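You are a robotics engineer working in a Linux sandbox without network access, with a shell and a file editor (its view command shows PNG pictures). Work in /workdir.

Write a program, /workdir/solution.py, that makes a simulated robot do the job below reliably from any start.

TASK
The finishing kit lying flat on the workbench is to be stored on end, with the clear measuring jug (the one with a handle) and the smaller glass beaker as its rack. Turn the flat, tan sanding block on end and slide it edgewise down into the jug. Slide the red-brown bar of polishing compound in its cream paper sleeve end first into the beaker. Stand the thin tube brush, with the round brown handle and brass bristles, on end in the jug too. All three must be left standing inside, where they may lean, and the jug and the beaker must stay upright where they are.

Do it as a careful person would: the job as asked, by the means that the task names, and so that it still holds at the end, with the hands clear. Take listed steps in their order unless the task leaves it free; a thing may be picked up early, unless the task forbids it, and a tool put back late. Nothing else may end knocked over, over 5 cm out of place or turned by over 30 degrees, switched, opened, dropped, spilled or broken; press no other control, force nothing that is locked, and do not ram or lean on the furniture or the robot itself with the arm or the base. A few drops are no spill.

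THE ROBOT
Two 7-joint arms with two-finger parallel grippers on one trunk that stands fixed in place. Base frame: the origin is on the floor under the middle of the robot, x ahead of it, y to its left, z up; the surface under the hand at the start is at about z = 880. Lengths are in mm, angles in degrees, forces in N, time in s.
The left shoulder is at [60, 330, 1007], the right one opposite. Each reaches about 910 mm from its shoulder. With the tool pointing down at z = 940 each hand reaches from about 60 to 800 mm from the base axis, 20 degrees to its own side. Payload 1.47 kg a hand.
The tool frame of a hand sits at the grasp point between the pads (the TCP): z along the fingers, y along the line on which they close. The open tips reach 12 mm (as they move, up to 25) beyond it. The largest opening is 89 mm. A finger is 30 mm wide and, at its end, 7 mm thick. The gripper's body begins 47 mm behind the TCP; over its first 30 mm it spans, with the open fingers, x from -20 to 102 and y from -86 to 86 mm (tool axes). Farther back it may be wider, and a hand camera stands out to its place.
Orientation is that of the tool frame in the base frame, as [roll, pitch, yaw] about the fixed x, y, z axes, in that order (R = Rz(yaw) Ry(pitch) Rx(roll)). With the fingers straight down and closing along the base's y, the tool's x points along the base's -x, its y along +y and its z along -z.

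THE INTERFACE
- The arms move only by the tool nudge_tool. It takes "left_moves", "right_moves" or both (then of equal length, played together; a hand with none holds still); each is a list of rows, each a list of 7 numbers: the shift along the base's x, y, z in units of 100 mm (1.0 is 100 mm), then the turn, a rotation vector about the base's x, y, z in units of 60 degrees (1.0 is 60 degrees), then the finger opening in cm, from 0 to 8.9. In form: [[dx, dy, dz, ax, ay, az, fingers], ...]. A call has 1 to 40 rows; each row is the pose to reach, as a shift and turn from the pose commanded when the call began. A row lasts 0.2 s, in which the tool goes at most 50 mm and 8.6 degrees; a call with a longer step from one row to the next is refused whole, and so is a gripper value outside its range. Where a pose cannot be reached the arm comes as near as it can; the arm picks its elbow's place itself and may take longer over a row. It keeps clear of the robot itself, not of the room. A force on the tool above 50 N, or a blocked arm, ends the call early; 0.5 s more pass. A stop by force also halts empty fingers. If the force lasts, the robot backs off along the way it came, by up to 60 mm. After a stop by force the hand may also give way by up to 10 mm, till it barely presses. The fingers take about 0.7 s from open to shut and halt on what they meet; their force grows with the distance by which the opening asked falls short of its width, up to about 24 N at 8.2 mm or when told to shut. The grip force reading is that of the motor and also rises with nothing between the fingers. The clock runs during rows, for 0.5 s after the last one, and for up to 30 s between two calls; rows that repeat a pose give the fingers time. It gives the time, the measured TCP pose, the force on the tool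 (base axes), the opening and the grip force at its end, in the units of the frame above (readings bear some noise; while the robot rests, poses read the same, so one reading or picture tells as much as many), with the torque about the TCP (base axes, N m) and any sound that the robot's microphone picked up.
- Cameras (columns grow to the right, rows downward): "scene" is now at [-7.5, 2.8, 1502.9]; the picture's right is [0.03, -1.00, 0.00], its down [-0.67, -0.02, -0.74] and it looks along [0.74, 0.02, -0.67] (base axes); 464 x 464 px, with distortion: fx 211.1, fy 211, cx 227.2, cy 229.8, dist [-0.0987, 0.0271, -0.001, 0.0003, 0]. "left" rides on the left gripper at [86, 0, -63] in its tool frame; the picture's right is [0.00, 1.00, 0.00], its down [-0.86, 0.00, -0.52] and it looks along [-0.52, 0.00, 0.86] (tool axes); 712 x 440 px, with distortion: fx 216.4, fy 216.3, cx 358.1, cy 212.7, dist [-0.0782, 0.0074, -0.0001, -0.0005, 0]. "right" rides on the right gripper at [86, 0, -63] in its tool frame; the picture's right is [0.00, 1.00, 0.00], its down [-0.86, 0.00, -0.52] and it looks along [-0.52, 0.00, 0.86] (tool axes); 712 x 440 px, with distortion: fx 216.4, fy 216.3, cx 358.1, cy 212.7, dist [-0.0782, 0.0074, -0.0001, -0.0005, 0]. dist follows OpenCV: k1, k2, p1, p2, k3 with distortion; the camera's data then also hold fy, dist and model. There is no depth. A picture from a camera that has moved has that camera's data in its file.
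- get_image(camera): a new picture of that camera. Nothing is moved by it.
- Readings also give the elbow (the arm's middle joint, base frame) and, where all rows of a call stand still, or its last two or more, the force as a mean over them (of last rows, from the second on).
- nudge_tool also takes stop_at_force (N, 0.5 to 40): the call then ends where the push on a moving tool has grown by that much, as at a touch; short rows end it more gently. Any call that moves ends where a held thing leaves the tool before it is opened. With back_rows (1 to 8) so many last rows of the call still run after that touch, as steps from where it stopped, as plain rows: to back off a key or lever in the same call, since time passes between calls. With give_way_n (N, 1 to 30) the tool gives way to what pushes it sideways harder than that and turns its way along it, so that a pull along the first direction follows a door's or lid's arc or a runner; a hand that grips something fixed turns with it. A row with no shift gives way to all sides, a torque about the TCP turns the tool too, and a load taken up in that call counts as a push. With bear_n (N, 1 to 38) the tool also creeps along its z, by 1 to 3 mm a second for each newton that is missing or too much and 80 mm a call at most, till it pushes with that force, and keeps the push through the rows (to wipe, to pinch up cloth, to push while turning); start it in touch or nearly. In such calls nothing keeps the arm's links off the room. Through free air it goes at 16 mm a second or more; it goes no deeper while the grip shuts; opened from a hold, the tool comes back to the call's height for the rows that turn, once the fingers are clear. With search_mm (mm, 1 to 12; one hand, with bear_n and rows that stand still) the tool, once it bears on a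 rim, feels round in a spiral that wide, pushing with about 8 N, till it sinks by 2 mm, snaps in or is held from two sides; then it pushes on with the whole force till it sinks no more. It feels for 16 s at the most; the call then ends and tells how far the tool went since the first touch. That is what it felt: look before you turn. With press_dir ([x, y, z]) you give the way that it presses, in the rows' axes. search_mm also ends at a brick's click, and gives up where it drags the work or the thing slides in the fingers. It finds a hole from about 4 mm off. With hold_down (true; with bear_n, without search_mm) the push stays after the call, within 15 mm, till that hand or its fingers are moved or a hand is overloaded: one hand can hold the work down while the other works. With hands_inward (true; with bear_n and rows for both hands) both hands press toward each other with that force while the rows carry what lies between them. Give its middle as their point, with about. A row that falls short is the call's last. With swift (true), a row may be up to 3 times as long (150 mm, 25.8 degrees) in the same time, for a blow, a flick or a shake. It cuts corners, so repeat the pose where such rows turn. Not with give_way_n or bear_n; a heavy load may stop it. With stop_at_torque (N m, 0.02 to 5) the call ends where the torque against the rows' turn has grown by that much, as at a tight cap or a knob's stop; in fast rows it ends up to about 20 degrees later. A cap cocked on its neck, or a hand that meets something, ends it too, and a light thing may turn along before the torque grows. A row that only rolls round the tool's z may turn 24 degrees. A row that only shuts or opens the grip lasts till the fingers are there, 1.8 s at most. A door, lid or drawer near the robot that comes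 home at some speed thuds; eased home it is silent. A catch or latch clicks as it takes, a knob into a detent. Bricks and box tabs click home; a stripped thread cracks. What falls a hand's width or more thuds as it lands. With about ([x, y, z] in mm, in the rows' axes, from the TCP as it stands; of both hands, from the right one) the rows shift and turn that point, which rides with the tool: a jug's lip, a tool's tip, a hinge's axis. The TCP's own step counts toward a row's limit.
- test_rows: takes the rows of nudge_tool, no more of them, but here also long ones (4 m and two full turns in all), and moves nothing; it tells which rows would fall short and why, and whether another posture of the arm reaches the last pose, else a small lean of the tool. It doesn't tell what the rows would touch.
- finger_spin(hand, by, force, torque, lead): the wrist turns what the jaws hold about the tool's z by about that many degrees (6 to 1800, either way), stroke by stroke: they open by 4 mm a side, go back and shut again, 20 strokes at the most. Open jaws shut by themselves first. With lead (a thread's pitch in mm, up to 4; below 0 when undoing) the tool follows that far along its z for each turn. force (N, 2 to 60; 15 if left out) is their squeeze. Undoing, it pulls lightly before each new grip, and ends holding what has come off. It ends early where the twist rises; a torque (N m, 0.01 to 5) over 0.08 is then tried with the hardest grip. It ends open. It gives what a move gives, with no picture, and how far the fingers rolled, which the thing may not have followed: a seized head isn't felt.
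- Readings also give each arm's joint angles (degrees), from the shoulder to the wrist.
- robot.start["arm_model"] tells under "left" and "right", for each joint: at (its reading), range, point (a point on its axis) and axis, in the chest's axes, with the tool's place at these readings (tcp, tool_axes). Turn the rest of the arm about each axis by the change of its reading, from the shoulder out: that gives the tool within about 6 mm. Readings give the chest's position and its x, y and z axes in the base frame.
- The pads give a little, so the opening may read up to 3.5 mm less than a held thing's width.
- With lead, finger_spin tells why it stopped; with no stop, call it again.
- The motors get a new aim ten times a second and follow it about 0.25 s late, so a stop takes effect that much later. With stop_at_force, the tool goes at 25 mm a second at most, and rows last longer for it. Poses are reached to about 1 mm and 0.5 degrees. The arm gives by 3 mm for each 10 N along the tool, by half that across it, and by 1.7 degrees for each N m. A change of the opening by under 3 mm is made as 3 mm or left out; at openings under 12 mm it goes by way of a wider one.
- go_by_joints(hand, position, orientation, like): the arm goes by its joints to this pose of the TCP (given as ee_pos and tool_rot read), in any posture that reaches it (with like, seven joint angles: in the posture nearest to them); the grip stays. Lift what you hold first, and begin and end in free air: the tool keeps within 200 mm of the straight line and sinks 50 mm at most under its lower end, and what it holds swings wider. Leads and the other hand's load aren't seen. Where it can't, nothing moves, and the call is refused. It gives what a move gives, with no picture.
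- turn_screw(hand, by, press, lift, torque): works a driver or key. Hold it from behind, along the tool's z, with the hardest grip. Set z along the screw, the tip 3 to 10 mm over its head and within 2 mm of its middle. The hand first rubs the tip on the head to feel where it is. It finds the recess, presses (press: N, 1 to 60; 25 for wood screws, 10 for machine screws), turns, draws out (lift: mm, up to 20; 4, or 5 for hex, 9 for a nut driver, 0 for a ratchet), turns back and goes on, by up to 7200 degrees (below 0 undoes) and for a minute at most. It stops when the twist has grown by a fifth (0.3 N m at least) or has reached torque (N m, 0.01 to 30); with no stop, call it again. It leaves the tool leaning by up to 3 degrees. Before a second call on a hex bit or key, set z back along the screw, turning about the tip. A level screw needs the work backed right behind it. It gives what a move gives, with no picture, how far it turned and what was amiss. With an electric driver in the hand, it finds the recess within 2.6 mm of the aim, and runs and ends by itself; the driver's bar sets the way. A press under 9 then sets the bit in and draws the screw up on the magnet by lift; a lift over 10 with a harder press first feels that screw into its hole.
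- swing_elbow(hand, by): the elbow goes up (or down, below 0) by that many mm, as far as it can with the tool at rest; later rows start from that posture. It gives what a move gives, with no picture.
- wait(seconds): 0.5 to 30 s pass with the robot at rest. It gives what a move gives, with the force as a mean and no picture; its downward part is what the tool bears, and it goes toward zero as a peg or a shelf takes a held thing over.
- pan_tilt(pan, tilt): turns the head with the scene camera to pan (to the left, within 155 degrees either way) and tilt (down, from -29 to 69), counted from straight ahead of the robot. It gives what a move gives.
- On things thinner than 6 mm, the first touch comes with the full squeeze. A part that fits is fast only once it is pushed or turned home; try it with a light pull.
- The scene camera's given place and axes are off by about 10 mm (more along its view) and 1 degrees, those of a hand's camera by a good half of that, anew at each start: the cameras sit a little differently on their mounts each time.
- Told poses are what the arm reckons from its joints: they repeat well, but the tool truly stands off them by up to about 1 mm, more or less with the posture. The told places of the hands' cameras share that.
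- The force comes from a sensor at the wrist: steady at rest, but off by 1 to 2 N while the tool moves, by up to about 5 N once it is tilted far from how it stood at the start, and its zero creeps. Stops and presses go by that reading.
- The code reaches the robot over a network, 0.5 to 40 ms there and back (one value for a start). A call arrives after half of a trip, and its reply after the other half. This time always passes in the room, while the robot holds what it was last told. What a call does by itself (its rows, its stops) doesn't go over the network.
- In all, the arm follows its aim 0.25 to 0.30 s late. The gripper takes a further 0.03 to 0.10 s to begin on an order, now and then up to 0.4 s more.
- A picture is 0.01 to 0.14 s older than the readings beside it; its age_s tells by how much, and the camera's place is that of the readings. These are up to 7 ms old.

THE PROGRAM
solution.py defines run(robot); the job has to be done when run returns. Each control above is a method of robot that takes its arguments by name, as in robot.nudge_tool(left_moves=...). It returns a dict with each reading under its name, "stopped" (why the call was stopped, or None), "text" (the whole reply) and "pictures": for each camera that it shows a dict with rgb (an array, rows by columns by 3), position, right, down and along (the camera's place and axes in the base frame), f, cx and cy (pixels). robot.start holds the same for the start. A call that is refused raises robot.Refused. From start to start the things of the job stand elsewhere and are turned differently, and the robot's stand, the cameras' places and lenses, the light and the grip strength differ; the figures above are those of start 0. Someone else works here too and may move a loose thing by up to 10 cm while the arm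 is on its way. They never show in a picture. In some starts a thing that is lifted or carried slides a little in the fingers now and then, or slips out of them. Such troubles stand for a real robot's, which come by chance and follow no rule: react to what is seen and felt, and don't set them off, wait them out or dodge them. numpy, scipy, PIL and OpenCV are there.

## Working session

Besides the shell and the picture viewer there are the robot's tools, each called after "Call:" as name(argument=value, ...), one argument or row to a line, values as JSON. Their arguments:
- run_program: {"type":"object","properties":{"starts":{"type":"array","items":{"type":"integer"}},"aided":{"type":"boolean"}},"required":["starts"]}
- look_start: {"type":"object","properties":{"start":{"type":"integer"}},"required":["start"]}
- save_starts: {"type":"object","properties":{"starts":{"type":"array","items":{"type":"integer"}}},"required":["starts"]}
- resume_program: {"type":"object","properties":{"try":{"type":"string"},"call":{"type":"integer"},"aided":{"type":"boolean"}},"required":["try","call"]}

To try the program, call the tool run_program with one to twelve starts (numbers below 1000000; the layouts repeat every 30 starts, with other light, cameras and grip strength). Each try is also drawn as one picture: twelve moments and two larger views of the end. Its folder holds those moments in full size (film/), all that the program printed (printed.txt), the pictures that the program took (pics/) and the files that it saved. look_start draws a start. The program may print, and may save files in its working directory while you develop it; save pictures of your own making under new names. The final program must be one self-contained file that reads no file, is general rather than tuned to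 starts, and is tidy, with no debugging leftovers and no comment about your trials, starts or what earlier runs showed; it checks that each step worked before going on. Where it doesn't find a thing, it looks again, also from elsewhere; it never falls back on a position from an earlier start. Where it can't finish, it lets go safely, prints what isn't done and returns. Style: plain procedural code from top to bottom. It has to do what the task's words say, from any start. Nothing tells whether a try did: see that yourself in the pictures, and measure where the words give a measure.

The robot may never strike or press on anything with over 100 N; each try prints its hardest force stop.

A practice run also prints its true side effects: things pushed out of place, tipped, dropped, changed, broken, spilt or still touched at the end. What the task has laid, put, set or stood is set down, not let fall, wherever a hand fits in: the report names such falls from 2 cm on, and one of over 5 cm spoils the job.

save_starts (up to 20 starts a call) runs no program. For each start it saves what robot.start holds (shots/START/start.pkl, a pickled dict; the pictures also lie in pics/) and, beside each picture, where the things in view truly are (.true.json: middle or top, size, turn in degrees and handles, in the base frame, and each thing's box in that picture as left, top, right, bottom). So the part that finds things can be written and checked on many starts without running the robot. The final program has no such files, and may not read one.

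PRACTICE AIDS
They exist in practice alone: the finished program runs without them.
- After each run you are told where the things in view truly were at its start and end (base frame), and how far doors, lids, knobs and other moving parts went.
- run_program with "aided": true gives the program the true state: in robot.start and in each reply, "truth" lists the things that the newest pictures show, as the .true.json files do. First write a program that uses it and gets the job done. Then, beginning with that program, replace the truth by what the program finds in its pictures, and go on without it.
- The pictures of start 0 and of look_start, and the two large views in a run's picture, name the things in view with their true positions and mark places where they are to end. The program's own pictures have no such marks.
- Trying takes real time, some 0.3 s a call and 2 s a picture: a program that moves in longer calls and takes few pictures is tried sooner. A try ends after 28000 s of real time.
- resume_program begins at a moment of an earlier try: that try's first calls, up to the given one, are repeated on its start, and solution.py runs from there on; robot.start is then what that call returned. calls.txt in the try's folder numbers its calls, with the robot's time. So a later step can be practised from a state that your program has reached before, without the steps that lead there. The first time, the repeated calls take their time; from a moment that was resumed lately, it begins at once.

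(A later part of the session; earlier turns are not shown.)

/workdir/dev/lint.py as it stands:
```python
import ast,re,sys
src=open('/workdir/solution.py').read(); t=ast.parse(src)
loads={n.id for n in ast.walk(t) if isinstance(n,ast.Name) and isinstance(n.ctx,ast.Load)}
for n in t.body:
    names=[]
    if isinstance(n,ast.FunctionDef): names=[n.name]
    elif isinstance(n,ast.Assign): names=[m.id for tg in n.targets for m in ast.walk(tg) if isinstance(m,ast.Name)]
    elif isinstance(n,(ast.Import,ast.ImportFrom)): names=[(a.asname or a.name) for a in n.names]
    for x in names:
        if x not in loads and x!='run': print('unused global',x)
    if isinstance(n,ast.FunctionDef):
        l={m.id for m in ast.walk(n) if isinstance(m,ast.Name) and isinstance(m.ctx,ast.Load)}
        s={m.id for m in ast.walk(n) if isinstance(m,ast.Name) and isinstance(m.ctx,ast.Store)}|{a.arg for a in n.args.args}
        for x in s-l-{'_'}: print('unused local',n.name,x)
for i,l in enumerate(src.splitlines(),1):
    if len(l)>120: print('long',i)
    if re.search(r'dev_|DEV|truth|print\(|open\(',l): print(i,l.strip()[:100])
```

View /workdir/dev/v/retries.png

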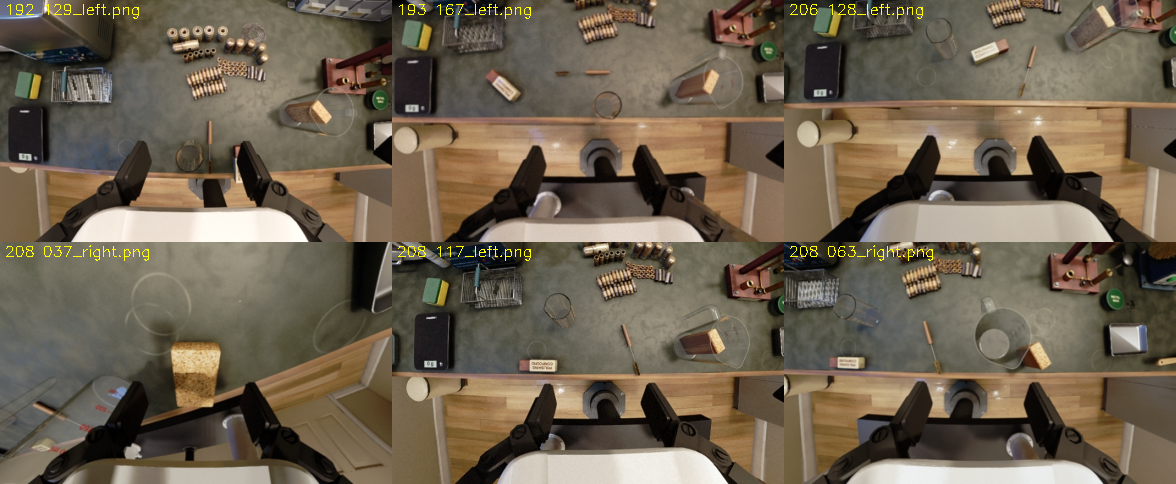

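```bash
cd /workdir; python - <<'E'
import glob,re,cv2,numpy as np
I=[]
def load(st):
    d=f'runs/014_start{st}'; L=[l.split() for l in open(d+'/calls.txt')]
    return ''.join({'get_image':'i','go_by_joints':'j','nudge_tool':'n'}[l[-1]] for l in L),[float(l[1]) for l in L],[p for p in sorted(glob.glob(d+'/pics/*.png')) if '/000_' not in p]
def add(p,t):
    im=cv2.resize(cv2.imread(p),None,fx=.42,fy=.42,interpolation=cv2.INTER_AREA); cv2.putText(im,t,(4,14),0,.45,(0,255,255),1); I.append(im)
for st,pat,hand,what in ((192,r'iinn(ii)nnj+nnii',0,'bar'),(193,r'iinn(ii)nnj+nnii',0,'bar'),(193,r'iinn(ii)nnnnj',0,'bar'),(198,r'iinn(ii)nnnnj',1,'block'),(206,r'iinn(ii)nnj+nnii',0,'bar'),(208,r'iinn(ii)nnj+nnii',0,'bar')):
    s,T,P=load(st); m=list(re.finditer(pat,s))[-1]; k=m.start(1); add(P[s[:k].count('i')+hand],f'{st} {what} before closing')
    print(st,np.diff(T[k+1:k+6]).round(1))
s,T,P=load(182); print('normal',[np.diff(T[m.start(1)+1:m.start(1)+4]).round(1) for m in re.finditer(r'iinn(ii)nnj+i',s)])
for st,pat in ((193,r'j(ii)nnnnj'),(200,r'j(ii)nnnnj'),(181,r'j(ii)j+nnii')):
    s,T,P=load(st); m=[m for m in re.finditer(pat,s) if m.start()>25][0]; n=s[:m.start(1)].count('i')
    add(P[n-8+ (1 if st==200 else 0)],f'{st} survey before'); add(P[n+2+(1 if st==200 else 0)],f'{st} survey after')
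cv2.imwrite('dev/v/retries2.png',np.vstack([np.hstack(I[i:i+4]) for i in (0,4,8)]))
E
```

```text
192 [1.8 1.6 1.  1.8]
193 [2.3 1.6 1.1 1.8]
193 [2.1 1.5 1.5 0.8]
198 [2.2 1.3 1.7 0.8]
206 [1.8 1.6 1.  1.8]
208 [1.8 1.5 1.2 2. ]
normal [array([2.2, 1.5]), array([2.2, 1.5]), array([2.2, 1.5])]
```

View /workdir/dev/v/retries2.png

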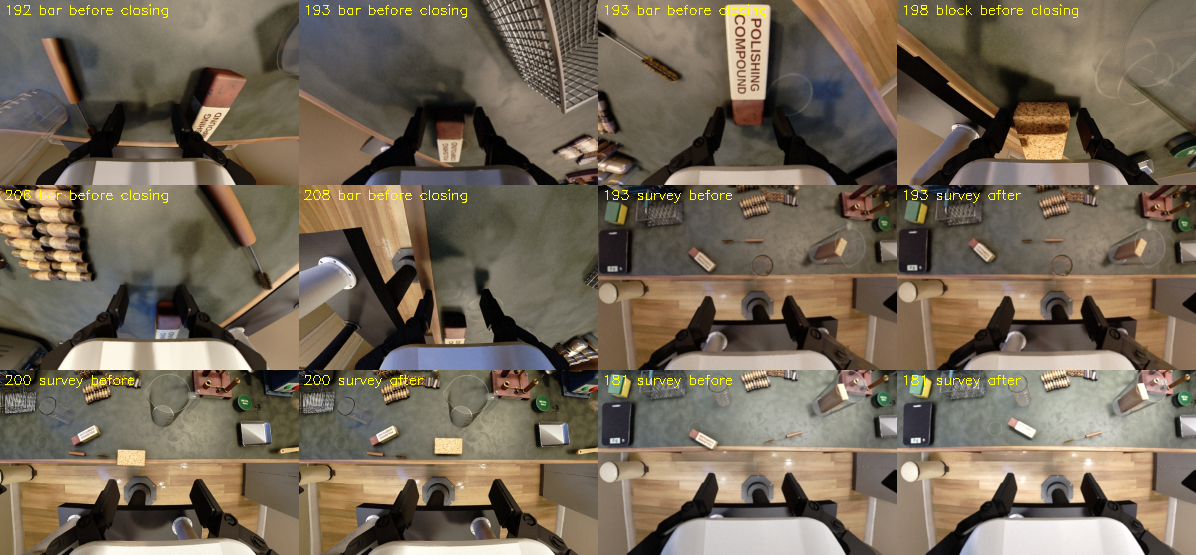

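```bash
cd /workdir; md5sum solution.py runs/014_start208/solution.py; python dev/lint.py; grep -nE "^(import|from) " solution.py | tr '\n' ' '; grep -nE "#" solution.py | grep -v -- "-----" | cut -c1-140
```

```text
655c54d58097ea26554fac3c96293db6  solution.py
655c54d58097ea26554fac3c96293db6  runs/014_start208/solution.py
1378 print("Not done: " + "; ".join(undone) + "." if undone else "Done: all three things stand in their v
1394 print("An arm has no clear way back, so the work ends here.")
7:import itertools 8:import warnings 10:import cv2 11:import numpy as np 12:from scipy import ndimage 13:from scipy.optimize import least_squares 14:from scipy.sparse.csgraph import dijkstra 15:from scipy.spatial.distance import cdist 16:from scipy.spatial.transform import Rotation 35:# The least picture scores at which something counts as seen.
39:# The left hand's places for looking over the bench (x, y, z, heading, lean); the right hand mirrors them.
45:# Parts are boxes (low corner, high corner, tone); a tone is lightness, redness and yellowness against the mat.
57:# A vessel's x axis points away from its spout, which on the jug is toward the handle.
```

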